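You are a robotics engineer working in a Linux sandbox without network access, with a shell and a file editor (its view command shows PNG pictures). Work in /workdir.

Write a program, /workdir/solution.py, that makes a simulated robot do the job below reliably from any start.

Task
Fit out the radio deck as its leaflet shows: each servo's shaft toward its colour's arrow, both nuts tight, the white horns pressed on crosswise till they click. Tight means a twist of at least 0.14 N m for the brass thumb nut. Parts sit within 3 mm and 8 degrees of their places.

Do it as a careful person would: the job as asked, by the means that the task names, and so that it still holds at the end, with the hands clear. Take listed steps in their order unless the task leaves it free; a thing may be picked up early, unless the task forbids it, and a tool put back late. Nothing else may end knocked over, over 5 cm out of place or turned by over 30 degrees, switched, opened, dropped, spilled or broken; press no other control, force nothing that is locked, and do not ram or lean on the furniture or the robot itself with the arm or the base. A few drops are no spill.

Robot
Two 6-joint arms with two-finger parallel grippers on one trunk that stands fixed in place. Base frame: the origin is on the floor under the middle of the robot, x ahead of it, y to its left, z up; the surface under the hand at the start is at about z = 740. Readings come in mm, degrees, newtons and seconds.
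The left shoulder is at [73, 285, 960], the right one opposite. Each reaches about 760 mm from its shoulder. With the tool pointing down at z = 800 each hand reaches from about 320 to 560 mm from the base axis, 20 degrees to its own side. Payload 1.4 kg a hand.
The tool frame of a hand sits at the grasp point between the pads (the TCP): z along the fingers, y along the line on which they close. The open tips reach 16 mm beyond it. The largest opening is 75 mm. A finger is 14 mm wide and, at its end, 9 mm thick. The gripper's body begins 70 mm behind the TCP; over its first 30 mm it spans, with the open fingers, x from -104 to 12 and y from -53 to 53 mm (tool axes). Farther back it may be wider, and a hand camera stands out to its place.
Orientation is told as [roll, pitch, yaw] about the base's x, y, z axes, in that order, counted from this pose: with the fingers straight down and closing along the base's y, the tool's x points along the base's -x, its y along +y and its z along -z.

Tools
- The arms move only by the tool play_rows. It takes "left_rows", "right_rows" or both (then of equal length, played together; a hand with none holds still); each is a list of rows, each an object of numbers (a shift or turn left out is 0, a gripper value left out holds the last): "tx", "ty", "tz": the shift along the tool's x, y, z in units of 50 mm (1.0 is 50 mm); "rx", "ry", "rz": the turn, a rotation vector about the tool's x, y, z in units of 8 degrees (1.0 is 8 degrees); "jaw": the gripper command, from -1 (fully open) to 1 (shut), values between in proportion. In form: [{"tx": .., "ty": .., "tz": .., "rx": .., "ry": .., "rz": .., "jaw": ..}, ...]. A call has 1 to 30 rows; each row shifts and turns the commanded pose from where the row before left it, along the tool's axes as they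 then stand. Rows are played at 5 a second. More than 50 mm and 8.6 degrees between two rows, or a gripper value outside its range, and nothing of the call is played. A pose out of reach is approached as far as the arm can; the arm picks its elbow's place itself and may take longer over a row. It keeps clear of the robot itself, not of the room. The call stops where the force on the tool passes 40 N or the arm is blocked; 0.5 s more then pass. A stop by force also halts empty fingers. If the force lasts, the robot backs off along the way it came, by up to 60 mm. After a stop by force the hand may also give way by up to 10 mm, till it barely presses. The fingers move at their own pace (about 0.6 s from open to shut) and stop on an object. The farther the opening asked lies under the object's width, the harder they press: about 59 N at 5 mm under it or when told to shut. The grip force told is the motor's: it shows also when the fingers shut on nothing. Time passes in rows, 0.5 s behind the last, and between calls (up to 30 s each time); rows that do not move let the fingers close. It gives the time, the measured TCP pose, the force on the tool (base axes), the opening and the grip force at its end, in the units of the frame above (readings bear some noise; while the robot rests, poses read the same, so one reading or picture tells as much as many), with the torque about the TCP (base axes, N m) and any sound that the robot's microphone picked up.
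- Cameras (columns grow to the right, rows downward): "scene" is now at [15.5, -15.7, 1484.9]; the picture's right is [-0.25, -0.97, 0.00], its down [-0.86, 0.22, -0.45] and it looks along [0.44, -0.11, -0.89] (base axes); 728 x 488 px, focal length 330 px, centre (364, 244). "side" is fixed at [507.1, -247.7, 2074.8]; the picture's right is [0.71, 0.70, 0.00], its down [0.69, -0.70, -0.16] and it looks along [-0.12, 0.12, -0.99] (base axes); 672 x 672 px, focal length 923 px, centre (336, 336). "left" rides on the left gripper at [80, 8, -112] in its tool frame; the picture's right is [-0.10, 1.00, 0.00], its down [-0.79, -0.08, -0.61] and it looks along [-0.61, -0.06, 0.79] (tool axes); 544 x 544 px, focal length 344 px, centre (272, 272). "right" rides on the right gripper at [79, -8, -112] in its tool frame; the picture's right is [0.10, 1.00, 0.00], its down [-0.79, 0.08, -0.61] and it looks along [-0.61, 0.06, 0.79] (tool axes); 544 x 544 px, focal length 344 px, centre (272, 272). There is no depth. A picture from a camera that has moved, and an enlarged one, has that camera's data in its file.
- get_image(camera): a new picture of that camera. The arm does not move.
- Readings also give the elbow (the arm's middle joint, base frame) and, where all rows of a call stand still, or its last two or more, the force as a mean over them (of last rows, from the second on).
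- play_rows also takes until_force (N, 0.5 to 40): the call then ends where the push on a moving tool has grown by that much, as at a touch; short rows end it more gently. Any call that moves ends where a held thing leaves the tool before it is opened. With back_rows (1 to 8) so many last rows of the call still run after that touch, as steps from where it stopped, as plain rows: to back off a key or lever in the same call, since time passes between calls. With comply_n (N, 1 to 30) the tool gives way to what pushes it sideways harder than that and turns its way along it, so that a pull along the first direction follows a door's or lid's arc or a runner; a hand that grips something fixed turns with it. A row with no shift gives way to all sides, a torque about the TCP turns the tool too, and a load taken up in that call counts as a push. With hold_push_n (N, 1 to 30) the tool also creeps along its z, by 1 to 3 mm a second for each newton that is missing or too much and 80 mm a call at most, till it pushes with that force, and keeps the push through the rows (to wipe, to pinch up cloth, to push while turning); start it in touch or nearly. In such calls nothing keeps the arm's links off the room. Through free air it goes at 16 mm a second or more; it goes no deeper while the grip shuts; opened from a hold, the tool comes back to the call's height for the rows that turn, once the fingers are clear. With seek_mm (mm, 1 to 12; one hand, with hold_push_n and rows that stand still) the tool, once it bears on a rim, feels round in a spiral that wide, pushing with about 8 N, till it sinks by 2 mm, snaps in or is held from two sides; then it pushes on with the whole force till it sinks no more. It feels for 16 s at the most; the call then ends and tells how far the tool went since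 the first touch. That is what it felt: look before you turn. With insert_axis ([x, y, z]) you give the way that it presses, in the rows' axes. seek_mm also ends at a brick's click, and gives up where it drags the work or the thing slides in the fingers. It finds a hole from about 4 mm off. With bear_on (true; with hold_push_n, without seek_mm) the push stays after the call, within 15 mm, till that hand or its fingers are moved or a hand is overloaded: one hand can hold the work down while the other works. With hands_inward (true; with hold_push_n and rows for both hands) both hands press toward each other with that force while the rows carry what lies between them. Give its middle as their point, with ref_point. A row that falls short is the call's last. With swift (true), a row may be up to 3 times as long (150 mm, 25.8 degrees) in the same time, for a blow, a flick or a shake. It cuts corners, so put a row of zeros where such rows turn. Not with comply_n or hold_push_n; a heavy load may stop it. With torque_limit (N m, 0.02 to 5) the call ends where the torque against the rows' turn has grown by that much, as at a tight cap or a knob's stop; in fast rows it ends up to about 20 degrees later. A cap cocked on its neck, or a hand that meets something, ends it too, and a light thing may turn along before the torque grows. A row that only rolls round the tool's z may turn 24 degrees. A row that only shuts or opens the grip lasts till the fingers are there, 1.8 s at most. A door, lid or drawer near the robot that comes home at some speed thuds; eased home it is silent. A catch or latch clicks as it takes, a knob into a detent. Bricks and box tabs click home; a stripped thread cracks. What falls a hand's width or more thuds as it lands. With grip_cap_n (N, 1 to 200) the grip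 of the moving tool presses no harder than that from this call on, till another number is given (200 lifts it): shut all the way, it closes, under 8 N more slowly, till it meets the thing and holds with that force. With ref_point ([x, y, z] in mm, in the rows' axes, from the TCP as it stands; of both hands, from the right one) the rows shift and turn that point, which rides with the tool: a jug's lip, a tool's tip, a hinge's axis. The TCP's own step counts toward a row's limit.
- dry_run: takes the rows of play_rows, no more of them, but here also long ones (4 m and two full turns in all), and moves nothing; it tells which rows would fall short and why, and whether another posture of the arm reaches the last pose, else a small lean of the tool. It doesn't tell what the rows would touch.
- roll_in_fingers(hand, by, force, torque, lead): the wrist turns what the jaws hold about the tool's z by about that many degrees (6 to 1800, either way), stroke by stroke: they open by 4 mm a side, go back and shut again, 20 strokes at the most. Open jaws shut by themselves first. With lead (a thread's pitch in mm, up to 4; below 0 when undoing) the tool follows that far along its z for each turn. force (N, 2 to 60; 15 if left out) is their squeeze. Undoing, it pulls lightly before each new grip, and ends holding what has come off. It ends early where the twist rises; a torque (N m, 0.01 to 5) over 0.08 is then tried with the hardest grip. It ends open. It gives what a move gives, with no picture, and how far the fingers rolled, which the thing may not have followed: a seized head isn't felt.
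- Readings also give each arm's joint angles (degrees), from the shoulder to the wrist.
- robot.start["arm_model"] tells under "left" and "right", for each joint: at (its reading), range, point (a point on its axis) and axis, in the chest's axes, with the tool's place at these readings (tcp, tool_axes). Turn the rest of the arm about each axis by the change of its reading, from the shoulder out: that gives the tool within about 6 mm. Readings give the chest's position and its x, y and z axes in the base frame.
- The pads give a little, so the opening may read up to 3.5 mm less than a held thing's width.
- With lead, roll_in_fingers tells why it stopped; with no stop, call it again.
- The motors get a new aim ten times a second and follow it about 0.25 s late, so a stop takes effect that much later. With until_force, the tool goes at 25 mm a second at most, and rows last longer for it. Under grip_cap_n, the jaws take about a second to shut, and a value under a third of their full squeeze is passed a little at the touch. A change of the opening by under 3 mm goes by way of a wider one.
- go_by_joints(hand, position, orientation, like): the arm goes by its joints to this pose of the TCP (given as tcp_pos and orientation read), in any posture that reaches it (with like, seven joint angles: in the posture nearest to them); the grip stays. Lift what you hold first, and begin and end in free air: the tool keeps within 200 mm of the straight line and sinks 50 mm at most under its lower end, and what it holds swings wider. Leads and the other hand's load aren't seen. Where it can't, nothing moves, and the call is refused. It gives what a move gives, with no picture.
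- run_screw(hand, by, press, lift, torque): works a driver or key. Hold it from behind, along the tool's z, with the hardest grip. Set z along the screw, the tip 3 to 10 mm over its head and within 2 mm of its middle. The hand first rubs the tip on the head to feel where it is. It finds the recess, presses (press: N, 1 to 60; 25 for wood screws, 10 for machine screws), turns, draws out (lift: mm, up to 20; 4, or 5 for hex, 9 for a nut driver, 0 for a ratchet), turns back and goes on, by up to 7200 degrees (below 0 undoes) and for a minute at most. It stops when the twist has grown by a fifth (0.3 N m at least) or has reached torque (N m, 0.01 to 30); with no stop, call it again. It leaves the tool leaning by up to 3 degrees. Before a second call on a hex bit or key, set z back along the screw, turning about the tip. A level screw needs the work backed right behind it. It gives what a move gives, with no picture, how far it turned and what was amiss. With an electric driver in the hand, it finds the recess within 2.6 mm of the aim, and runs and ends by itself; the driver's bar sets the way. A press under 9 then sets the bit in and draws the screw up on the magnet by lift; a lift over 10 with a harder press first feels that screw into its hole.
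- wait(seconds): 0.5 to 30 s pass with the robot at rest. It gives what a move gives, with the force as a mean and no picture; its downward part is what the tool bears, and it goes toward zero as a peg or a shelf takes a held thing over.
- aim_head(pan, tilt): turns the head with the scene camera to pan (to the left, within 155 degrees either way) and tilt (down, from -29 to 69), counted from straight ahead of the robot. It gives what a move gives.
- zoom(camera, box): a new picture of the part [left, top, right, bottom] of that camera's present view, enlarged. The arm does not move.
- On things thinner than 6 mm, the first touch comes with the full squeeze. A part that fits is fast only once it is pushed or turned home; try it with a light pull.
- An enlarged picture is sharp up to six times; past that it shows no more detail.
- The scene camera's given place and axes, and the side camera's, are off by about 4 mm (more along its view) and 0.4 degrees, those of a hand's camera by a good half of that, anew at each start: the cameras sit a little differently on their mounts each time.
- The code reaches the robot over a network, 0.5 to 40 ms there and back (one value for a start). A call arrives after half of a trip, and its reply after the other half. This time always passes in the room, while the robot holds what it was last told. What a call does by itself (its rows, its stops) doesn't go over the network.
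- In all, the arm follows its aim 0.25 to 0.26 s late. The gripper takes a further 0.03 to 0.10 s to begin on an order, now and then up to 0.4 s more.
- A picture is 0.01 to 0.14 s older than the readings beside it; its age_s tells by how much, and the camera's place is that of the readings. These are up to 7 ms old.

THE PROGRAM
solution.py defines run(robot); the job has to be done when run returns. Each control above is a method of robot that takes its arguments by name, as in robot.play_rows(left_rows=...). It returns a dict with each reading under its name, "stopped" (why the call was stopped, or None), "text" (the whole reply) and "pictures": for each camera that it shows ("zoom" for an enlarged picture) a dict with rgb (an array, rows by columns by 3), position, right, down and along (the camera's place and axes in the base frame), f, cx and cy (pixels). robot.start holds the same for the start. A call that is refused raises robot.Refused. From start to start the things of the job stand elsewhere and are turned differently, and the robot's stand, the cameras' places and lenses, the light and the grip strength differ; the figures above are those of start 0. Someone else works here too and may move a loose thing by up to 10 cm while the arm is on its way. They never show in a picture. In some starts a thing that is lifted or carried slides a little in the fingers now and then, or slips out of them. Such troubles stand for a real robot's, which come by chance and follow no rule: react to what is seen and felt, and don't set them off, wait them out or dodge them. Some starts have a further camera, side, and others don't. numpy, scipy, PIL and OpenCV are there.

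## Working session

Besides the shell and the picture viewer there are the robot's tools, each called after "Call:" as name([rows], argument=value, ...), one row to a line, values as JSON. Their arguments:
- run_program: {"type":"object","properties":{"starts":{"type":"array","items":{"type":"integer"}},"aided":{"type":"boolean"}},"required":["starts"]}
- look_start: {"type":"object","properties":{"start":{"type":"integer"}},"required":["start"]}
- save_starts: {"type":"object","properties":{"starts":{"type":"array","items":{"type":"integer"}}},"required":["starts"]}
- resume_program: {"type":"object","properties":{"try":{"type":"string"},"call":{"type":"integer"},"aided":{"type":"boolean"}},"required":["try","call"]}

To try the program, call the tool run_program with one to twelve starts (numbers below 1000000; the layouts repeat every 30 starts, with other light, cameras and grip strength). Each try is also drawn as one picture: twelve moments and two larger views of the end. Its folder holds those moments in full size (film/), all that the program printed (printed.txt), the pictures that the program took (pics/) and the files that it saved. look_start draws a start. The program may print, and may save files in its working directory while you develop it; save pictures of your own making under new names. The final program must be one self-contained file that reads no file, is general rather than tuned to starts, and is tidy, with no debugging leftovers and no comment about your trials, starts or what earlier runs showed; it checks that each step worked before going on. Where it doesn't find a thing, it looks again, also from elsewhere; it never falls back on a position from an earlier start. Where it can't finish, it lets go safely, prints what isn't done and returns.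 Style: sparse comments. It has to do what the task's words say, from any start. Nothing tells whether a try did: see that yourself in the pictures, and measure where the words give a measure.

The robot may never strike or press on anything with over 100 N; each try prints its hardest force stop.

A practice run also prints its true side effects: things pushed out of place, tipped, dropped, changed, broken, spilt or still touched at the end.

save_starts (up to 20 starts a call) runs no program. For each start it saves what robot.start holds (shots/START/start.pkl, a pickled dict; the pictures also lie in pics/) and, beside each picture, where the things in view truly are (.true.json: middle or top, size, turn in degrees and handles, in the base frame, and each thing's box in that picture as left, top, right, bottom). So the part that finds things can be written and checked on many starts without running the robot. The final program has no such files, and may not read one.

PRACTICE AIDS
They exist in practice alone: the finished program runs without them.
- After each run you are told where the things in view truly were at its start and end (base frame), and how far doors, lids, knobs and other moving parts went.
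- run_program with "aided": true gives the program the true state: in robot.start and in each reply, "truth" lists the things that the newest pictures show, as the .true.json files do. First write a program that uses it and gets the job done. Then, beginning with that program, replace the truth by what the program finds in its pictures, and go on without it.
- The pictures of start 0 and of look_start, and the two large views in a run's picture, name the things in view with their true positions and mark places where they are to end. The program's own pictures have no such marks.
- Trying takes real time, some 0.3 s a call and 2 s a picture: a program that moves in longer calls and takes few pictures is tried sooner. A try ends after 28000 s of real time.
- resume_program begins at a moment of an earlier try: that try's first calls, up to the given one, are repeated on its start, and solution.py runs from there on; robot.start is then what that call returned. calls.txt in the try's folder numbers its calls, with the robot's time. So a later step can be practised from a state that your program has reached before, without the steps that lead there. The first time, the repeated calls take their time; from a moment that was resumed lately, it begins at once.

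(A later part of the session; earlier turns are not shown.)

```bash
cd /workdir; cat src/h_bench.py src/i_find.py
```

```text
# ---------------------------------------------------------------- planning and moving about

CRUISE = TABLE + 150
HANDICAP = {"right": 0, "left": 3}
PARKED = {"right": np.array([5.0, -35, 75, 75, 0, 0]), "left": np.array([25.0, -35, 75, 75, 0, 0])}
RELEASES = [(abs(roll) / 6 + abs(lean) / 12, turn(X, roll) @ turn(Y, -lean) @ DOWN)
            for lean in range(-45, 65, 5) for roll in (0, -20, 20, -48, 48) if not roll or abs(lean) in (0, 20)]


def joint_path(hand, A, B):
    a, b = joints(hand, A), joints(hand, B)
    n = int(np.ceil(max(np.abs(b - a).max() / 7, 1)))
    while True:
        path = [forward(hand, q) for q in np.linspace(a, b, n + 1)]
        steps = np.array([offset(inv(P) @ Q) for P, Q in zip(path, path[1:])])
        if norm(steps[:, :3]).max() < 30 and norm(steps[:, 3:]).max() < 7.5:
            return path[1:]
        n += 1 + n // 5


def paced(path, mm, degrees):
    """The same path, without its first pose, in even steps no longer than these."""
    fine = [path[0]] + [T for A, B in zip(path, path[1:] or path) for T in between(A, B, mm / 4, degrees / 4)]
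    steps = np.array([offset(inv(A) @ B) for A, B in zip(fine, fine[1:])])
    gone = np.cumsum(np.maximum(norm(steps[:, :3]) / mm, norm(steps[:, 3:]) / degrees))
    return [fine[k + 1] for k in np.searchsorted(gone, np.arange(1, gone[-1]))] + [path[-1]]


def above(T, z):
    return raised(T, max(0.0, z - T[2, 3]))


def fall(kind, grasp, R):
    """How far a part must be dropped for a hand that is slanted by R to stay off the table."""
    T = kind.laid(R @ grasp.tool[:3, :3].T, np.zeros(3)) @ grasp.tool
    finger = FINGER_WIRE + (0, grasp.width / 2 + 5, 0)
    return max(0, 9 - apply(T, HAND_WIRE)[:, 2].min(), 1 - apply(T, [finger, finger * (1, -1, 1)])[..., 2].min())


def tumbles(kind, grasp):
    """(cost, R): the slants of the hand in which a part so held can be let go, to rest as near upright as may be."""
    for extra, R in RELEASES:
        turned = R @ grasp.tool[:3, :3].T
        if (teeter := kind.teeter(turned)) < 0.55 and (drop := fall(kind, grasp, R)) < 20:
            yield extra + 35 * teeter ** 2 + drop / 3 + 30 * (1 - kind.upside(turned)[2]), R


def fingertips(P, R):
    """The pose in which the shut fingers, turned by R, touch the point P from above."""
    corners = np.c_[rect(11, 5, -0.6), [16] * 4] @ R.T
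    return frame(P - corners[corners[:, 2] < corners[:, 2].min() + 0.5].mean(0), R)


def cheapest(plans):
    return min(plans, key=lambda plan: plan[0])


class Bench:
    """What is known of the workplace, and safe ways through it."""

    def __init__(self, robot):
        self.robot = robot
        self.arms = [Arm(robot, "right"), Arm(robot, "left")]
        self.room = self.deck = self.hint = None
        self.parts, self.failed, self.deck_lost = [], [], False

    def loose(self):
        return [part for part in self.parts if not part.fitted and all(part is not arm.part for arm in self.arms)]

    def things(self, *without):
        things = [] if self.deck is None else [*((solid, self.room) for solid in FITTINGS),
                                               *((solid, self.deck) for solid in DECK_BULK)]
        carried = [arm.part for arm in self.arms]
        return things + [(solid, part.pose) for part in self.parts if part not in (*without, *carried)
                         for solid in part.kind.bulk]

    def obstacles(self, *without):
        walls = [] if self.deck is None else [(solid, self.room) for solid in WALLS]
        return Obstacles(STAND + [(SURFACE, flat(z=TABLE))] + walls, self.things(*without))

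    @staticmethod
    def gaps(arm, T, opening, obstacles):
        """The room around the fingers and around the rest; the robot shuns its own body by the motors' readings."""
        checks = [(obstacles, T)] + ([(BODY, arm.command(T))] if T[0, 3] < 310 else [])
        fingers = min(things.finger_gap(P, opening) for things, P in checks)
        return fingers, min(things.arm_gap(arm.hand, P) for things, P in checks) if fingers > -3 else fingers

    def strain(self, arm, T, opening, obstacles, slack=0.0):
        """How awkward it is to bring the hand down to T."""
        room = leeway(joints(arm.hand, T)) + slack
        if room < 2 or leeway(joints(arm.hand, above(T, CRUISE))) + slack < 0:
            return np.inf
        fingers, rest = np.add(self.gaps(arm, raised(T, 2), opening, obstacles), (slack / 3, slack))
        if fingers < 1.2 or rest < -1:
            return np.inf
        return max(0, 10 - room) / 3 + max(0, 3.5 - fingers) * 2 + max(0, 15 - rest) ** 2 / 10

    def route(self, arm, T, opening):
        """Up, across and down. A load stays low, so that it has not far to fall."""
        start, obstacles, hand = arm.pose, self.obstacles(), arm.hand
        level, load = CRUISE, np.zeros((1, 3))
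        if arm.part is not None:
            load = apply(arm.held, arm.part.kind.wire)
            hang = max(P[2, 3] - apply(P, load)[:, 2].min() for P in (start, T))
            level = TABLE + hang + 12 + max([10] + [part.kind.height(part.pose) for part in self.loose()])

        def gap(P):
            return min(14, *self.gaps(arm, P, opening, obstacles), obstacles.gap(apply(P, load)).min())

        def clear_height(P):
            best = gap(P), P[2, 3]
            for Q in (raised(P, lift) for lift in range(12, 130, 12)):
                if best[0] < 14 and leeway(joints(hand, Q)) > -3 and (room := gap(Q)) > min(best[0] + 2, 13.9):
                    best = room, Q[2, 3]
            return best[1]

        inward = np.array([380.0, 0.35 * BASE[hand][1], 0.0])
        best = -np.inf, None
        for pulls in (*itertools.product((0, 0.25), repeat=2), *itertools.product((0.1, 0.6), repeat=2)):
            A, B = above(start, level), above(T, level)
            A2, B2 = (shifted(P, (inward - P[:3, 3]) * (pull, pull, 0)) for P, pull in zip((A, B), pulls))
            if min(leeway(joints(hand, P)) for P in (A2, B2)) < -3:
                continue
            path = [above(P, level) for P in [A] + between(A, A2, 25) + joint_path(hand, A2, B2) + between(B2, B, 25)]
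            path = [above(P, z) for P, z in zip(path, maximum_filter1d([clear_height(P) for P in path], 3))]
            path = [forward(hand, np.clip(joints(hand, P), LOWEST, HIGHEST)) for P in path]
            gaps = [gap(P) for P in path]
            worth = min(gaps) - min(12, gaps[0], gaps[-1]) - 1e-3 * len(path)
            if worth > best[0]:
                best = worth, path
            if worth > -1:
                break
        if best[1] is None:
            raise Trouble("no way for the arm")
        path = paced([start, *best[1], T], *((35, 7) if arm.part is None else (16, 5)))
        return path[:-2] + paced([start, *path][-3:], 12, 4)

    def travel(self, arm, T, opening=None):
        for other in self.arms:
            if other is not arm:
                self.park(other)
        arm.parked = False
        arm.sync()
        arm.follow(self.route(arm, T, max(arm.width, opening or 0)), opening)

    def park(self, arm):
        if not arm.parked:
            arm.follow(self.route(arm, forward(arm.hand, PARKED[arm.hand]), arm.width))
            arm.parked = True

    def riders(self, part):
        """The smaller parts that lie on this one."""
        return [other for other in self.loose() if other.kind.radius < part.kind.radius
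                and other.middle[2] > part.middle[2] - 3 and norm(other.middle - part.middle) < part.kind.radius + 25
                and min(solid.gap(apply(inv(part.pose), np.r_[other.middle[:2], part.middle[2]])) for solid in part.kind.bulk) < 5]

    def doubt(self, T):
        """Poses of the hand that have failed are shunned."""
        return sum(5 / (1 + norm(offset(inv(T) @ other)) / 15) for other in self.failed)

    def ways_to_take(self, arm, part, grasps, limit):
        obstacles = self.obstacles(part, *self.riders(part))
        for grasp in grasps:
            if grasp.cost + HANDICAP[arm.hand] > limit():
                return
            T = part.pose @ grasp.entry
            cost, opening = min((self.strain(arm, T, grasp.span + play, obstacles) + extra, grasp.span + play)
                                for play, extra in ((14, 0), (7, 1)))
            if cost < np.inf:
                view = np.linspace(part.middle, (T @ arm.mount)[:3, 3] + 20 * Z, 20)[2:]
                cost += self.doubt(T) + 10 * (obstacles.gap(view).min() < 0)
                yield cost + grasp.cost + HANDICAP[arm.hand], grasp, opening

    def plan_direct(self, part, goals):
        """The cheapest (cost, arm, grasp, opening, goal) that takes the part straight to a goal."""
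        best, obstacles, known = [np.inf], self.obstacles(part), {}
        grasps = [grasp for grasp in part.kind.grasps if grasp.plain and part.upright]
        for arm in self.arms:
            for cost, grasp, opening in self.ways_to_take(arm, part, grasps, lambda: best[0]):
                for goal in goals:
                    T = goal @ grasp.tool
                    key = arm.hand, *T[:3].round(1).ravel(), grasp.width
                    if key not in known:
                        twist = abs(joints(arm.hand, T)[5]) / 120
                        known[key] = self.strain(arm, T, grasp.width + 5, obstacles) + twist
                    if cost + known[key] < best[0]:
                        best = [cost + known[key], arm, grasp, opening, goal]
        return best

    def plan_take(self, part):
        best, grasps = [np.inf], part.grasps
        for arm in self.arms:
            for cost, grasp, opening in self.ways_to_take(arm, part, grasps, lambda: best[0]):
                if cost < best[0]:
                    best = [cost, arm, grasp, opening]
        return best

    def free_spots(self, part):
        """Places on the table with room around them, the roomy and handy ones first."""
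        (x0, y0), (x1, y1) = WORK_AREA + np.outer((1, -1), (1, 1)) * (part.kind.radius + 20)
        grid = apply(self.room, [(x, y, 0) for x in np.arange(x0, x1, 15) for y in np.arange(y0, y1, 15)])
        points = self.obstacles(part).points
        room = np.array([norm(points[:, :2] - p[:2]).min() for p in grid]) - part.kind.radius
        on_deck = DECK_BULK[0].gap(apply(inv(self.deck), grid + (0, 0, 3))) < 0
        worth = np.minimum(room, 45) - norm(grid[:, :2] - (420, -150)) / 15
        return [grid[i] for i in np.argsort(-worth) if room[i] > 10 and not on_deck[i]]

    def ways_on(self, part, R, goals):
        """The best few (cost, arm, grasp) for a part that rests turned by R: straight to a goal, or else to turn it over."""
        kind, obstacles = part.kind, self.obstacles(part)
        if R[2, 2] > 0.99:
            ways = [(min(self.strain(arm, goal @ grasp.tool, grasp.width + 5, obstacles) for goal in goals[::1 + len(goals) // 9]),
                     arm, grasp) for arm in self.arms for grasp in kind.grasps if grasp.plain and grasp.lean % 10 == 0]
        else:
            ways = [(cheapest([(99,), *tumbles(kind, grasp)])[0], arm, grasp)
                    for grasp in kind.lying_grasps(frame(R=R)) for arm in self.arms]
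        ways = [(min(99, cost + grasp.cost + HANDICAP[arm.hand]), arm, grasp) for cost, arm, grasp in ways]
        return sorted(ways, key=lambda way: way[0])[:8] or [(99, None, None)]

    def plan_rest(self, arm, part, grasp, R, spots, onward):
        """The cheapest (cost, pose) to put a part down, turned by R and about the upright, where it is easily taken again."""
        kind, obstacles, best = part.kind, self.obstacles(part), (np.inf, None)
        rise, settled = fall(kind, grasp, R @ grasp.tool[:3, :3]) * Z * (R[2, 2] < 1), kind.settled(R)
        for (rank, spot), yaw in itertools.product(enumerate(spots[:12] + spots[12:400:8]), range(0, 360, 30)):
            if rank / 5 + onward[0][0] > best[0]:
                break
            P = kind.laid(turn(Z, yaw) @ R, spot + rise)
            cost = rank / 5 + self.strain(arm, P @ grasp.tool, grasp.width + 10, obstacles)
            if cost + onward[0][0] < best[0]:
                Q = kind.laid(turn(Z, yaw) @ settled, spot)
                cost += min([110] + [extra + self.strain(other, Q @ again.tool, again.width + 14, obstacles)
                                    + max(0, 25 - leeway(joints(other.hand, Q @ again.tool))) / 20
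                                    for extra, other, again in onward if again])
                best = cheapest([best, (cost, P)])
        return best

    def plan_relay(self, part, goals):
        """The cheapest (cost, way to take, pose) to bring a part to where it is handy, and a lying one nearer to upright."""
        if part.upright:
            cost, *way = self.plan_take(part)
            options = [(cost, way, np.eye(3))] if way else []
        else:
            grasps = part.grasps
            options = [(cost + extra, (arm, grasp, opening), R @ grasp.tool[:3, :3].T) for arm in self.arms
                       for cost, grasp, opening in self.ways_to_take(arm, part, grasps, lambda: np.inf)
                       for extra, R in tumbles(part.kind, grasp)]
        spots, best, onward, weighed = self.free_spots(part), (np.inf, None, None), {}, set()
        for cost, way, R in sorted(options, key=lambda option: option[0])[:100]:
            up, slant = tuple(part.kind.upside(R).round(2)), (way[0].hand, *(R @ way[1].tool[:3, :3])[2].round(2))
            if up not in onward:
                onward[up] = self.ways_on(part, part.kind.settled(R), goals)
            if (up, slant) not in weighed and cost + onward[up][0][0] + 2 < best[0]:
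                weighed.add((up, slant))
                more, pose = self.plan_rest(way[0], part, way[1], R, spots, onward[up])
                best = cheapest([best, (cost + more, way, pose)])
        return best


# ---------------------------------------------------------------- finding things

def sight(view, shape, guess, sigma, reach, screens=(), axes=np.eye(3), spin=None):
    """Finds a shape within reach (mm) of a pose in the room, and with spin (degrees) also turned that far."""
    T0 = inv(view.pose) @ guess
    if spin is None:
        fits = [fit_edges(view, shape, T0, sigma, reach, screens, axes=axes)]
    else:
        fits = [fit_edges(view, shape, T, sigma, max(1.5, reach / 8), screens, axes=axes)
                for T in search(view, shape, T0, reach, spin, axes)]
    T, found, H = max(fits, key=lambda fit: fit[1])
    return view.pose @ T, found, H


def sight_resting(view, kind, guess, reach, spin, screens, rise=3.0, sway=0.7):
    """Finds a part that rests on something, and so mostly slides about and turns."""
    sway = max(sway, 2.5 * (tilt_of(guess) > 7))
    T, found, _ = sight(view, kind.shape, guess, (3, 3, rise, sway, sway, 5), reach, screens, guess[:3, :3].T, spin)
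    return kind.levelled(T), found


def moved(shape, T):
    return [Solid(apply(T, solid.points), solid.colour, solid.mark) for solid in shape]


def covered(view, screens, margin):
< truncated lines 287-311 >
...35) & (sunny > 0),
            "blue": (sunny < -0.35) & (warm < 0.1), "yellow": (sunny > 0.55) & (np.abs(warm) < 0.5 * sunny),
            "brown": (sunny > 0.2) & (warm > 0.5 * sunny), "black": pale & (above_usual < -0.55),
            "white": pale * np.clip(narrow / 0.2 - 0.2, 0, 1.5)}


def blobs(mask, size, least, most):
    """The middles of patches about size pixels across, the fullest first."""
    share = cv2.GaussianBlur(mask.astype(np.float32), (0, 0), size / 3)
    peaks = (share >= cv2.dilate(share, np.ones((int(size * 0.7) | 1,) * 2))) & (share > least)
    v, u = np.nonzero(peaks)
    return np.c_[u, v][np.argsort(-share[v, u])[:most]]


def facing(P, yaw, lean, distance):
    """A pose of the hand whose camera sees P, that far ahead of the fingers."""
    R = turn((0, 0, 1), yaw) @ turn((0, 1, 0), -lean) @ DOWN
    return frame(P - R @ (50 - 0.27 * distance, 0, distance), R)


def around(T, points, margin):
    return np.vstack([apply(T, points) + (x, y, 0) for x in (-margin, margin) for y in (-margin, margin)])


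def in_sight(view, points, screens=()):
    """The share of these points that the picture shows."""
    P = apply(inv(view.pose), points)
    seen = view.inside(view.pixels(P), 3) & (P[:, 2] > 0)
    for shape, T in (*view.screens, *screens):
        seen &= ~hidden(P, shape, T, 1.0)
    return seen.mean()


def scale_at(view, z):
    """Pixels per mm at that height, in the upper half of the picture."""
    return view.f / (view.pose[2, 3] - z) * 0.9


PATCH = flat(BED_X, -BED_Y, DECK_TOP)
DECK_FACE = moved([DECK[2], DECK[1], *DECK[3:10]], inv(PATCH))


def find_deck(view):
    """Starts from the blue patch, and allows for an arm that is still some degrees off."""
    mask = colour_masks(view)["blue"] & ~covered(view, view.screens, 2)
    for uv in blobs(mask, 22 * scale_at(view, TABLE + DECK_TOP), 0.4, 4):
        for T in search(view, DECK_FACE, inv(view.pose) @ frame(view.ground(uv, TABLE + DECK_TOP)), 10, 180, keep=2):
            D, found, H = sight(view, DECK, view.pose @ T @ inv(PATCH), (10, 10, 12, 3, 3, 5), 12)
            if found > 0.8 and in_sight(view, apply(D, wire(DECK[1]))) > 0.5 and tilt_of(D) < 12:
                return D, H
    return None, None


FIRST_LOOKOUTS = [flat(x, y, z) @ frame(R=turn((0, 1, 0), -lean) @ DOWN) for x, y, z, lean in (
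    (330, -180, 1000, 0), (400, -200, 1000, 15), (260, -100, 1000, 0), (300, -270, 1000, 0), (380, -50, 1020, 20))]
SIDES = ((0, 5), (55, 0), (20, 30), (-55, 0), (-20, -12))


class Eyes(Bench):
    def screens(self, view, *without):
        """What may hide other things in this picture."""
        camera = inv(view.pose)
        return [(part.kind.shape, camera @ part.pose) for part in self.parts
                if part not in without and norm(part.pose[:3, 3] - view.pose[:3, 3]) < 330]

    def bare_deck(self):
        """The deck without the marks that its parts cover."""
        bodies = [(part.kind.bulk[0], inv(part.pose) @ self.deck) for part in self.parts if part.fitted]
        return [solid for solid in DECK if not (solid.mark and any(body.gap(apply(T, solid.middle)) < 2 for body, T in bodies))]

    def see_deck_with_parts(self, view, reach, spin):
        fitted = [part for part in self.parts if part.fitted]
        shape = self.bare_deck() + [solid for part in fitted for solid in moved(part.kind.shape, inv(self.deck) @ part.pose)]
        return sight(view, shape, self.deck, (9, 9, 6, 2, 2, 3), reach, self.screens(view, *fitted), spin=spin)

    def see_deck(self, arm, view, reach=6.0):
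        sigma = np.array([1, 1, 0.7, 0.25, 0.25, 0.3]) * reach
        fit = sight(view, self.bare_deck(), self.deck, sigma, reach, self.screens(view))
        if fit[1] < 0.7:
            fit = max(fit, self.see_deck_with_parts(view, 3 * reach, reach), key=lambda fit: fit[1])
        D, found, H = fit
        self.deck_lost = found < 0.6
        if self.deck_lost:
            raise Trouble("the deck is not where it was")
        arm.sightings.append((arm.q, inv(view.pose) @ D, H, None))
        if reach < 5 and found > 0.7 and abs(yaw_of(inv(self.deck) @ D)) > 1.8:
            self.move_deck(D)
        return D

    def move_deck(self, D):
        D = flat(*D[:2, 3], TABLE, yaw_of(D))
        for part in self.parts:
            part.pose = D @ inv(self.deck) @ part.pose if part.fitted else part.pose
        self.deck, self.deck_lost = D, False

    def relocate_deck(self):
        for side, (reach, spin) in zip(SIDES, [(12, 4)] + [(110, 45)] * 4):
            if self.deck_lost and self.go_and_face(self.arms[0], apply(self.deck, (0, 0, DECK_TOP)), *side, (220, 300)):
                D, found, _ = self.see_deck_with_parts(self.arms[0].look(), reach, spin)
                if found > 0.7:
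                    self.move_deck(D)

    def see_part(self, arm, part, guess, reach, company=()):
        """Gives the part's pose as seen, and moves it there along with its company."""
        kind = part.kind
        view = arm.look(np.vstack([around(one.pose, one.kind.corners, reach) for one in (part, *company)]))
        pose, found = sight_resting(view, kind, guess, reach, min(reach, kind.period / 2), self.screens(view, part))
        if found < 0.7:
            self.forget(part)
            raise Trouble(f"the {kind.name} is not where it was")
        shift = pose[:3, 3] - part.pose[:3, 3]
        part.pose = raised(pose, kind.foot(part.pose) - kind.foot(pose))
        for other in company:
            T, screens = shifted(other.pose, shift * (0.5, 0.5, 1)), self.screens(view, other)
            if in_sight(view, apply(T, other.kind.wire), screens) > 0.75:
                T, found = sight_resting(view, other.kind, T, reach, 10, screens)
                if found < 0.45:
                    self.forget(other)
                    raise Trouble(f"the {other.kind.name} is not where it was")
                if found > 0.75:
                    other.pose = raised(T, other.kind.foot(other.pose) - other.kind.foot(T))
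        return pose

    def see_held(self, arm, view=None, guesses=()):
        """Between the pads a part mostly slides and swings in their plane."""
        part, axes = arm.part, arm.held[:3, :3].T[:, [2, 0, 1]]
        loose, tight = (2, 2, 0.6, 2, 1, 2), (0.7, 0.7, 0.1, 0.3, 0.1, 1.0)
        found = 0
        if view is not None:
            pose, found, _ = sight(view, part.kind.shape, arm.pose @ arm.held, tight, 3, axes=axes)
        if found < 0.75:
            view = arm.look(around(arm.pose @ arm.held, part.kind.corners, 8))
            for spin, held in itertools.product((None, 25), (arm.held, *guesses)):
                if found < 0.85:
                    T, share, _ = sight(view, part.kind.shape, arm.pose @ held, loose, 12 if spin else 3, axes=axes, spin=spin)
                    if share > found + 0.03:
                        pose, found = T, share
        if found < 0.55:
            raise Trouble(f"the {part.kind.name} is not in the fingers as it was")
        arm.held, part.pose = inv(arm.pose) @ pose, pose

    def go_and_face(self, arm, P, twist=0, lean=5, distances=(150, 220, 300)):
        """Brings the hand's camera to where it sees P, as near to the given side as there is room."""
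        obstacles = self.obstacles()
        bearing = np.degrees(np.arctan2(*(P - BASE[arm.hand])[1::-1]))
        for distance, more, share in itertools.product(distances, (0, 15, 30, -15), (1, 0.4)):
            T = facing(P, bearing + twist * share, lean + more, distance)
            if T[2, 3] > CRUISE - 20 and self.strain(arm, T, 75, obstacles) < 1:
                self.travel(arm, T, 75)
                return True
        return False

    def spot_deck(self, arm):
        view = arm.look()
        D, H = find_deck(view)
        if D is not None:
            arm.sightings.append((arm.q, inv(view.pose) @ D, H, None))
            self.deck = calibrate(arm, D if self.deck is None else self.deck, arm is self.arms[0])
        return D is not None

    def locate_deck(self):
        arm = self.arms[0]
        for T in [None] + FIRST_LOOKOUTS:
            if T is not None:
                self.travel(arm, T, 75)
            if self.spot_deck(arm):
                self.room = flat(*self.deck[:2, 3] + (195, 95), TABLE)
                return
        raise Trouble("the deck was not found")

    def learn(self, arm):
        """Looks at the deck from several sides, to learn how far the arm lies from its readings."""
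        if arm.mounted and len(arm.sightings) >= 3:
            return
        for side in SIDES:
            if self.go_and_face(arm, apply(self.deck, (0, 0, DECK_TOP)), *side):
                arm.mounted = arm.mounted or arm.find_mount()
                try:
                    self.see_deck(arm, arm.look(), 16 if len(arm.sightings) < 2 else 8)
                    self.deck = calibrate(arm, self.deck, arm is self.arms[0] and not self.parts)
                except Trouble:
                    self.spot_deck(arm)
        if len(arm.sightings) < 2:
            raise Trouble(f"the {arm.hand} hand's camera does not find the deck")

    def locate_holder(self):
        """The horn holder tells where the walls and the other fittings are."""
        arm = self.arms[0]
        for side, y in zip(SIDES * 2, itertools.cycle((0, -70, 70))):
            if not self.go_and_face(arm, self.deck[:3, 3] + (200, y, 0), *side, (220, 300)):
                continue
            view = arm.look()
            mask = colour_masks(view)["brown"] & ~covered(view, view.screens, 3)
            mask &= covered(view, [([block(130, 400, 0, 12)], inv(view.pose) @ flat(*self.deck[:3, 3] + (220, -10, 0)))], 0)
            for uv in blobs(mask, 130 * scale_at(view, TABLE), 0.08, 2):
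                guess = flat(*view.ground(uv, TABLE + 12)[:2], TABLE)
                T, found, H = sight(view, HOLDER, guess, (5, 5, 2, 0.5, 0.5, 1.5), 60, spin=0)
                if found > 0.7 and in_sight(view, apply(T, wire(HOLDER[1]))) > 0.95:
                    seen = inv(view.pose) @ T
                    arm.sightings.append((arm.q, seen, H, flat(*T[:2, 3], TABLE)))
                    self.deck = calibrate(arm, self.deck, True)
                    self.room = flat(*(arm.pose @ arm.mount @ seen)[:2, 3], TABLE)
                    return
        raise Trouble("the horn holder was not found")

    def forget(self, part):
        self.parts.remove(part)
        self.hint = np.r_[part.middle[:2], TABLE]

    def missing(self):
        return [kind for kind in KINDS if sum(part.kind is kind for part in self.parts) < kind.count]

    def footings(self, P, margin):
        """The heights at which a thing near P may lie."""
        heights = {TABLE}
        for solid, T in self.things():
            if solid.gap(np.r_[apply(inv(T), P)[:2], solid.middle[2]]) < margin and np.ptp(solid.points[:, :2], axis=0).min() > 14:
                heights.add(apply(T, solid.points)[:, 2].max())
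        return sorted(heights)

    def identify(self, arm, kind, whole, uv, thorough):
        """Looks closely whether there is such a part at this place in the picture, and on which side it lies."""
        P, reach = whole.ground(uv, TABLE + 12), kind.patch[2]
        view = arm.look(around(frame(P), [(0, 0, 0)], kind.radius + reach), 90)
        screens, obstacles, heights = self.screens(view), self.obstacles(), self.footings(P, 30 if thorough else 15)
        if kind.count > 1 and STRAP in self.missing():
            heights.append(TABLE + STRAP.height(frame()))

        def judge(guess, z, reach, spin, **freedom):
            T, found = sight_resting(view, kind, guess, reach, spin, screens, **freedom)
            middle, eye = apply(T, kind.shape[0].middle), apply(inv(T), view.pose[:3, 3])
            found -= abs(kind.foot(T) - z) / 100 + 0.1 * (z != self.footings(middle, 0)[-1]) + 0.08 * (eye[2] < 60)
            found -= 0.05 * (tilt_of(T) > 12)
            T = raised(T, z - kind.foot(T))
            found -= max(0, -obstacles.gap(apply(raised(T, 1), kind.wire)).min()) / 25
            return found * (in_sight(view, apply(T, kind.corners), screens) > 0.7), T, z

        def trials(R, spin):
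            return [judge(kind.laid(R, np.r_[whole.ground(uv, z + 0.7 * kind.height(frame(R=R)))[:2], z]), z, reach, spin, rise=1.5)
                    for z in heights]

        best = lambda: max(tried, key=lambda trial: trial[0])
        tried = trials(np.eye(3), kind.period / 2)
        for R, yaw in itertools.product(kind.rests[1:], range(0, 360, 90)):
            if (0 if thorough else 0.55) < best()[0] < 0.9:
                tried += trials(turn(Z, yaw) @ R, 45)
        if thorough and 0.45 < best()[0] < 0.85:
            tried.append(judge(*best()[1:], 8, None, rise=8, sway=20))
        worth, T, _ = best()
        if worth > 0.72:
            self.parts.append(Part(kind, T))
        return worth > 0.72

    def scan(self, arm, thorough):
        """Adds the missing parts that the hand's camera shows."""
        view = arm.look()
        camera, pixels = inv(view.pose), np.indices(view.size).T
        ground = view.ground(pixels, TABLE + 8)[..., :2] - self.room[:2, 3]
        free = ((ground > WORK_AREA[0]) & (ground < WORK_AREA[1])).all(-1) & ~covered(view, view.screens, 4)
        table = free & ~covered(view, [(DECK, camera @ self.deck)], 3)
        if table.mean() < 0.01:
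            return
        masks = colour_masks(view, table)
        for kind in self.missing():
            colour, size = kind.patch[0], kind.patch[1] * scale_at(view, TABLE)
            untried, failures = (free if thorough else table).copy(), 0
            while kind in self.missing() and failures < 2 + 2 * thorough:
                known = [(part.kind.bulk, camera @ part.pose) for part in self.parts
                         if any(solid.colour == colour for solid in part.kind.shape)]
                known.append(([solid for solid in DECK if solid.colour == colour], camera @ self.deck))
                spots = blobs(masks[colour] * (untried & ~covered(view, known, 4)), size, 0.1, 1)
                if not len(spots):
                    break
                if in_sight(view, around(frame(view.ground(spots[0], TABLE + 15)), [(0, 0, 0)], kind.patch[1] / 3)) > 0.7:
                    failures += not self.identify(arm, kind, view, spots[0], thorough)
                untried &= norm(pixels - spots[0]) > 0.7 * size

    def survey(self):
        """Looks over the table, from more and more sides, till no part is missing."""
        arm = self.arms[0]
        spots = [self.room[:3, 3] + (x, y, 0) for x, y in ((-260, -220), (-90, -220), (-90, 20), (-90, 170), (-260, 100))]
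        if self.hint is not None:
            spots = [self.hint] + sorted(spots, key=lambda P: norm(P - self.hint))
        for side in SIDES[:4]:
            for P in spots:
                if self.missing() and self.go_and_face(arm, P, *side, (190, 260, 330)):
                    self.scan(arm, side != SIDES[0] or self.hint is not None)
```

```bash
cd /workdir; cat src/j_hands.py src/g_parts.py
```

```text
# ---------------------------------------------------------------- taking and bringing

class Hands(Eyes):
    def approach(self, arm, part, T, opening):
        """Brings the hand to just over its pose T at a part, and gives that pose put right by two looks."""
        planned, middle, rise = part.pose, part.kind.shape[0].middle, part.kind.height(part.pose) + 8
        bearable = max(12, self.strain(arm, T, opening, self.obstacles(part, *self.riders(part))))

        def at(pose):
            return flat(*apply(pose, middle), yaw_of(pose @ inv(planned))) @ shifted(T, -apply(planned, middle))

        self.travel(arm, raised(T, rise + 12), opening)
        near = [other for other in self.loose() if other is not part and norm(other.middle - part.middle) < other.kind.radius + 55]
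        first = self.see_part(arm, part, planned, 20, near)
        if self.strain(arm, at(part.pose), opening, self.obstacles(part), slack=4) > bearable:
            raise Trouble(f"there is less room at the {part.kind.name} than it seemed")
        arm.nudge(raised(at(first), rise), 6)
        seen = self.see_part(arm, part, first, 7)
        if norm(seen[:2, 3] - first[:2, 3]) > 4:
            raise Trouble(f"the {part.kind.name} has moved")
        arm.nudge(raised(at(seen), 6), 6)
        return at(seen)

    def take(self, part, arm, grasp, opening):
        self.learn(arm)
        self.failed.append(part.pose @ grasp.entry)
        T = self.approach(arm, part, part.pose @ grasp.entry, opening)
        if arm.lower(raised(T, -4 * grasp.grazing)) > 5 + 4 * grasp.grazing:
            raise Trouble(f"the fingers do not get down beside the {part.kind.name}")
        print('  at', offset(inv(T) @ arm.pose))
        arm.grip(0, grip_cap_n=20 if grasp.grazing else 200)
        if not grasp.width - 4 < arm.width < grasp.span + 2:
            raise Trouble(f"the fingers did not close on the {part.kind.name}")
        arm.part, arm.held, arm.grasp = part, inv(grasp.tool), grasp
        arm.follow(between(arm.pose, raised(T, 20), 7))
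        self.see_held(arm, guesses=[] if grasp.plain else [inv(grasp.entry)])
        self.failed.pop()
        print('  held', arm.width, offset(grasp.tool @ arm.held))

    @staticmethod
    def let_go(arm, play=6):
        arm.relax()
        arm.grip(arm.width + 1.5 + play)
        arm.part, T = None, arm.pose
        backward = abs(T[2, 1]) > 0.25 or tilt_of(T @ arm.held) > 12
        arm.follow(between(T, shifted(T, -25 * (T[:3, 2] if backward else -Z)), 9))

    def set_down(self, arm, pose, blind=False):
        part, obstacles = arm.part, self.obstacles(arm.part)

        def tool():
            T = pose @ inv(arm.held)
            return T if self.strain(arm, T, arm.width + 8, obstacles, slack=2) < 12 else pose @ arm.grasp.tool

        self.travel(arm, raised(tool(), 16))
        if not blind:
            self.see_held(arm)
        T = tool()
        arm.nudge(raised(T, 7), 5)
        arm.lower(raised(T, -10 if part.kind.foot(pose) < TABLE + 4 else -1.5), 8.5)
        now = arm.pose @ arm.held
        part.pose = flat(*now[:2, 3], TABLE, yaw_of(now))
        if tilt_of(now) > 12:
            self.forget(part)
        self.let_go(arm, 10)

    def align(self, arm, goal):
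        """Brings the held part to a goal given in the deck's frame; gives the deck's pose as seen from there."""
        for attempt in range(4):
            arm.part.pose = arm.pose @ arm.held
            view = arm.look(around(self.deck @ goal, [(0, 0, -5), (0, 0, 25)], 45))
            self.see_held(arm, view)
            D = self.see_deck(arm, view, 4.0)
            miss = offset(inv(D @ goal) @ arm.part.pose)
            print('  miss', miss)
            if norm(miss[:2]) < 1.6 and norm(miss[3:]) < 1.5 or attempt == 3:
                return D
            T = D @ goal @ inv(arm.held)
            arm.nudge(T)
            arm.settle(T, 0.8, 2)

    @staticmethod
    def enter(arm, T, rim, deep):
        """Lowers the tool toward T till it is that deep under the rim; gives False if it lands on the rim."""
        for _ in range(30):
            height, aside = arm.pose[2, 3] - T[2, 3], norm(arm.pose[:2, 3] - T[:2, 3])
            print('    enter', offset(inv(T @ arm.held) @ arm.pose @ arm.held), arm.aim[:3, 3] - arm.read[:3, 3])
            arm.check_hold()
            if height < rim - deep or arm.clicked:
                return True
            if arm.lead > (9 if height < rim + 2.5 else 12):
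                break
            wait = aside > 0.8 and rim + 0.8 < height < rim + 3.5
            arm.creep(T, 0.0 if wait else (1.2 if height < rim + 5 else 2.0) + max(0, 1.5 - arm.lead), 13)
        return False

    def insert(self, arm, goal, rim, deep):
        """Sets the held part into its place, trying a little to each side; gives the place as seen."""
        self.travel(arm, raised(self.deck @ goal @ inv(arm.held), rim + 8))
        arm.clicked = False
        for attempt in range(12):
            if attempt % 2 == 0:
                seat = self.align(arm, raised(goal, rim + 4)) @ goal
            radius = 0.7 * np.sqrt(max(0, attempt - 1))
            T = shifted(seat @ inv(arm.held), (radius * np.cos(2.4 * attempt), radius * np.sin(2.4 * attempt), 0))
            if self.enter(arm, T, rim, deep):
                return seat
            arm.move(raised(T, rim + 7), mm=4)
        raise Trouble(f"the {arm.part.kind.name} does not go in")

    @staticmethod
    def press(arm, seat, most, till=lambda height: height < 0.7):
        """Pushes the held part on down the way it has entered, with a lead of so many mm at most; gives its height."""
        height = lambda: (arm.pose @ arm.held)[2, 3] - seat[2, 3]
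        if not till(height()):
            arm.play(between(arm.aim, raised(arm.read, -height() - 1), 3))
        while arm.lead < most and arm.push < 20 and height() > -3 and not till(height()) and arm.play([raised(arm.aim, -2.5)]):
            print('    press', offset(inv(seat) @ arm.pose @ arm.held), arm.lead, arm.push)
        return height()

    def snap(self, arm, seat):
        """Presses a horn till it clicks: as it is held, and if it binds in that hold, with the shut fingertips."""
        if self.press(arm, seat, 20, lambda height: arm.clicked) < 3.5 and not arm.clicked:
            arm.part.pose = seat
            self.let_go(arm)
            if not arm.clicked:
                T = fingertips(apply(seat, 9.5 * Z), arm.pose[:3, :3])
                arm.grip(0)
                arm.nudge(raised(T, 6), 6)
                arm.lower(raised(T, -10), 25)
        if not arm.clicked:
            raise Trouble("the horn does not click")

    def see_fitted(self, arm, place, height=0.0):
        """Gives how the part lies from its place, by what one picture shows of both."""
        part, goal = place.part, place.pose
        view = arm.look(around(self.deck @ goal, place.kind.corners, 35))
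        seat = self.see_deck(arm, view, 4.0) @ goal
        guess = raised(seat, height)
        sigma = (0.4, 0.4, 3, 1, 1, 1) if place.kind is NUT else (1.5, 1.5, 1.5, 1.5, 1.5, 3)
        pose, found, _ = sight(view, place.kind.shape, guess, sigma, 3.5,
                               self.screens(view, part) + [(DECK[1:2], inv(view.pose) @ seat @ inv(goal))])
        print('  fitted', place.name, found, offset(inv(seat) @ pose))
        return (offset(inv(seat) @ pose) if found > (0.45 if place.kind is NUT else 0.6) else None), seat


# ---------------------------------------------------------------- parts and how to hold them

LEANS = (-38, *range(-35, 55, 5))


class Grasp:
    """The hand's poses in the part's frame: entry before the fingers shut, tool once the part lies flat between them.

    The fingers reach down to tip and bear at the height pinch. Only a plain grasp is exact enough to fit a part with."""

    def __init__(self, base, width, tip, pinch, cost=0.0, lean=0, roll=0, along=0, skew=0):
        sin = lambda degrees: np.sin(np.radians(abs(degrees)))
        self.width, self.span, self.lean = width, width * (1 + 2.2 * sin(skew) + sin(roll) / 4), lean
        self.plain, self.grazing = not (roll or along or skew), tip < 1
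        self.cost = cost + min((lean / 12) ** 2, abs(lean) / 6) + abs(roll) / 3 + abs(along) / 6 + abs(skew) / 15
        R = turn(Y, -lean) @ DOWN
        tips = np.outer(np.arange(-15, 15, 0.25), X) + (0, 0, tip + 6.5 * sin(lean))
        x, _, z = ((pinch * Z - tips) @ R).T
        on_pad = np.minimum.reduce([-z, 5.5 - x, 0.72 * (x + 6.5 - z), 4 + 0 * z])
        tips = tips[np.argmax(on_pad - 0.05 * abs(x))] + along * X
        self.tool = base @ frame(tips - 16 * R[:, 2], R)
        lift = max(0, (width / 2 + 6) * sin(roll) - (tip - 2)) * (roll != 0)
        self.entry = base @ flat(yaw=skew) @ frame(tips + lift * Z, turn(X, roll) @ R) @ flat(z=-16)
        self.sound = tip + lift + width / 2 * sin(roll) < pinch


def grasps(yaws, width, tip, pinch, cost=0.0, alongs=(0,), deep=None, skews=()):
    """All ways to take an upright part by one pair of sides; slanted ones take it lower down, at deep."""
    found = [Grasp(flat(yaw=yaw), width, deep if roll and deep else tip, pinch, cost, lean, roll, along)
             for yaw in yaws for lean in LEANS for roll in (0, -8, 8, -16, 16, -25, 25, -35, 35)
             for along in alongs if not roll or lean % 10 == 0]
    found += [Grasp(flat(yaw=yaw), width, tip, pinch, cost, lean, 0, along, skew)
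              for yaw in yaws for lean in LEANS for skew in skews for along in (0, -5, 5)]
    return [grasp for grasp in found if grasp.sound]


class Kind:
    """patch: the colour by which it is first noticed, that patch's size, and how far it may lie from the middle.

    rests: turns (axis, degrees) that lay it on another side. pinches: (axis, height, width) to take it by from there."""

    def __init__(self, name, shape, bulk, ways, period, patch, rests, pinches, count=1):
        self.name, self.shape, self.bulk, self.period = name, shape, bulk, period
        self.patch, self.pinches, self.count = patch, pinches, count
        self.rests = [np.eye(3)] + [turn(*rest) for rest in rests]
        self.ups = np.array([R[2] @ turn(Z, yaw) for R in self.rests for yaw in range(0, 360, period)])
        self.grasps = sorted(ways, key=lambda grasp: grasp.cost)
        self.corners = np.vstack([solid.points for solid in bulk])
        self.wire = np.vstack([wire(solid, 3) for solid in bulk])
        self.radius = norm(self.corners[:, :2]).max()

    def foot(self, T):
        return apply(T, self.corners)[:, 2].min()

    def height(self, T):
        return np.ptp(apply(T, self.corners)[:, 2])

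    def laid(self, R, P):
        """Its pose when turned by R and resting over the point P."""
        T = frame(P - R @ self.shape[0].middle, R)
        return raised(T, P[2] - self.foot(T))

    def upside(self, R):
        """The direction, in the part's frame, that ends uppermost when it is let go turned by R."""
        return self.ups[np.argmax(self.ups @ R[2])]

    def settled(self, R):
        return Rotation.align_vectors([Z], [R @ self.upside(R)])[0].as_matrix() @ R

    def teeter(self, R):
        """How it stands when let go turned by R: 0 if flat on a side, 1 if balanced on an edge of that side."""
        up, corners = self.upside(R), self.corners - self.bulk[0].middle
        heights, aside = corners @ up, up * (up @ R[2]) - R[2]
        support = (corners[heights < heights.min() + 0.7] @ aside).max() / (norm(aside) + 1e-6)
        return np.arctan2(norm(aside), up @ R[2]) / np.arctan2(max(support, 1), -heights.min())

    def levelled(self, T):
        """Takes out a slight tilt from the nearest way to rest."""
        R = T[:3, :3]
        return frame(T[:3, 3], self.settled(R)) if R[2] @ self.upside(R) > 0.994 else T

    def lying_grasps(self, pose):
        ways, itself = [], Obstacles([], [(solid, pose) for solid in self.shape if not solid.mark])
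        for axis, z, width in self.pinches:
            y, middle = pose[:3, :3] @ axis, apply(pose, (0, 0, z))
            y[2] *= abs(y[2]) > 0.35
            x, height = np.cross(y, Z), middle[2] - self.foot(pose)
            if abs(y[2]) < 0.6 and height > 3:
                R = np.array([x, y, np.cross(x, y)])
                base = inv(pose) @ frame(middle, R.T / norm(R)) @ flat(z=-height)
                ways += [Grasp(base @ flat(yaw=yaw), width, max(0, height - depth), height, cost, lean)
                         for yaw in (0, 180) for lean in LEANS for cost, depth in ((0, 7), (3, 2.7))]
        room = lambda grasp, sink: itself.finger_gap(raised(pose @ grasp.entry, -sink), grasp.width + 6)
        ways = sorted((grasp for grasp in ways if room(grasp, 0) > -0.5), key=lambda grasp: grasp.cost)
        for grasp in ways:
            grasp.grazing |= room(grasp, 1.5) < 0
        return ways


LENGTHWAYS, CROSSWAYS = (0, 180), (90, -90)
SERVO_GRASPS = grasps(CROSSWAYS, 20, 27, 33, alongs=(0, -10, 10), deep=20) + grasps(LENGTHWAYS, 40, 28.5, 33, 1.5)
SERVOS = {colour: Kind(colour + " servo", servo_shape(colour),
                       [block(20, 40, 0, 36.5), block(18, 54, 24, 27.5), block(12, 12, 36, 46, y=10)],
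                       SERVO_GRASPS, 360, (colour, 40, 22),
                       [(Y, 90), (Y, -90), (X, 74), (X, -74)], [(X, 20, 20), (Y, 25.8, 54)]) for colour in SLOTS}
BOX_GRASPS = grasps(LENGTHWAYS, 24, 11, 20, alongs=(0, -14, 14)) + grasps(CROSSWAYS, 48, 11, 20, 0.5)
RECEIVER, BATTERY = (Kind(name, box_shape(colour), [block(48, 24, 0, 24)], BOX_GRASPS, 180, patch,
                          [(X, 90), (Y, 90), (X, 180)], [(X, 12, 48), (Y, 12, 24), (Z, 12, 24)])
                     for name, colour, patch in (("receiver", "grey", ("white", 28, 16)), ("battery", "blue", ("blue", 44, 24))))
STRAP = Kind("strap", strap_shape(), [block(16, 116, 0, 6), block(16, 28, 6, 14)],
             grasps(CROSSWAYS, 16, 2.5, 10, alongs=(0, -9, 9)) + grasps(LENGTHWAYS, 28, 7.5, 12, 2), 180, ("black", 45, 50),
             [(Y, 90)], [(X, 7, 16), (Y, 14, 28), (Z, 7, 14)])
NUT = Kind("nut", nut_shape(), [prism(disc(11, n=8), 0, 10)], grasps(range(0, 360, 15), 21.4, 2, 7, alongs=(0, -4, 4)),
           15, ("yellow", 22, 10), [(X, 90), (X, 180)], [(X, 5, 21.4), (Y, 5, 21.4)], 2)
HORN = Kind("horn", horn_shape(), [prism(mirrored([(1, 6.1), (18, 3.2)]), 0, 9.5)],
            grasps(CROSSWAYS, 36, 2, 7.7) + grasps(LENGTHWAYS, 12.2, 2, 7, 2.5, skews=(-54, -36, -18, 18, 36, 54))
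            + grasps(LENGTHWAYS, 10.5, 2, 7, 2.5, alongs=(-10, 10, -15, 15)),
            180, ("white", 18, 12), [(X, 90), (X, 180)], [(X, 7.7, 36), (Y, 6, 12.2), (X, 2.9, 11.4)], 3)
KINDS = [*SERVOS.values(), BATTERY, RECEIVER, STRAP, NUT, HORN]


class Part:
    def __init__(self, kind, pose):
        self.kind, self.pose, self.fitted = kind, pose, False

    @property
    def upright(self):
        return tilt_of(self.pose) < 7

    @property
    def middle(self):
        return apply(self.pose, self.kind.shape[0].middle)

    @property
    def grasps(self):
        return self.kind.grasps if self.upright else self.kind.lying_grasps(self.pose)


class Place:
    """pose: in the deck's frame. A part meets the rim that high above it, and is surely in that deep under the rim."""

    def __init__(self, name, kind, pose, rim, deep):
        self.name, self.kind, self.pose, self.rim, self.deep = name, kind, pose, rim, deep
        self.part, self.done, self.height = None, False, rim - 3


def places():
    """In the leaflet's order."""
    return [*(Place(f"{colour} servo", SERVOS[colour], flat(x, 0, DECK_TOP - 25.3, 90 - 90 * side), 25.3, 3.5)
              for colour, (x, side) in SLOTS.items()),
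            Place("receiver", RECEIVER, flat(BED_X, BED_Y, DECK_TOP), 6, 3.5),
            Place("battery", BATTERY, flat(BED_X, -BED_Y, DECK_TOP), 6, 3.5),
            Place("strap", STRAP, flat(BED_X, 0, DECK_TOP + 24), 14, 3.5),
            *(Place(f"nut by the {name}", NUT, flat(BED_X, side * STUD_Y, DECK_TOP + 30), 8, 2.4)
              for name, side in (("receiver", 1), ("battery", -1))),
            *(Place(f"horn on the {colour} servo", HORN, flat(x, 10 * side, DECK_TOP + 13.8), 7, 2.5)
              for colour, (x, side) in SLOTS.items())]
```

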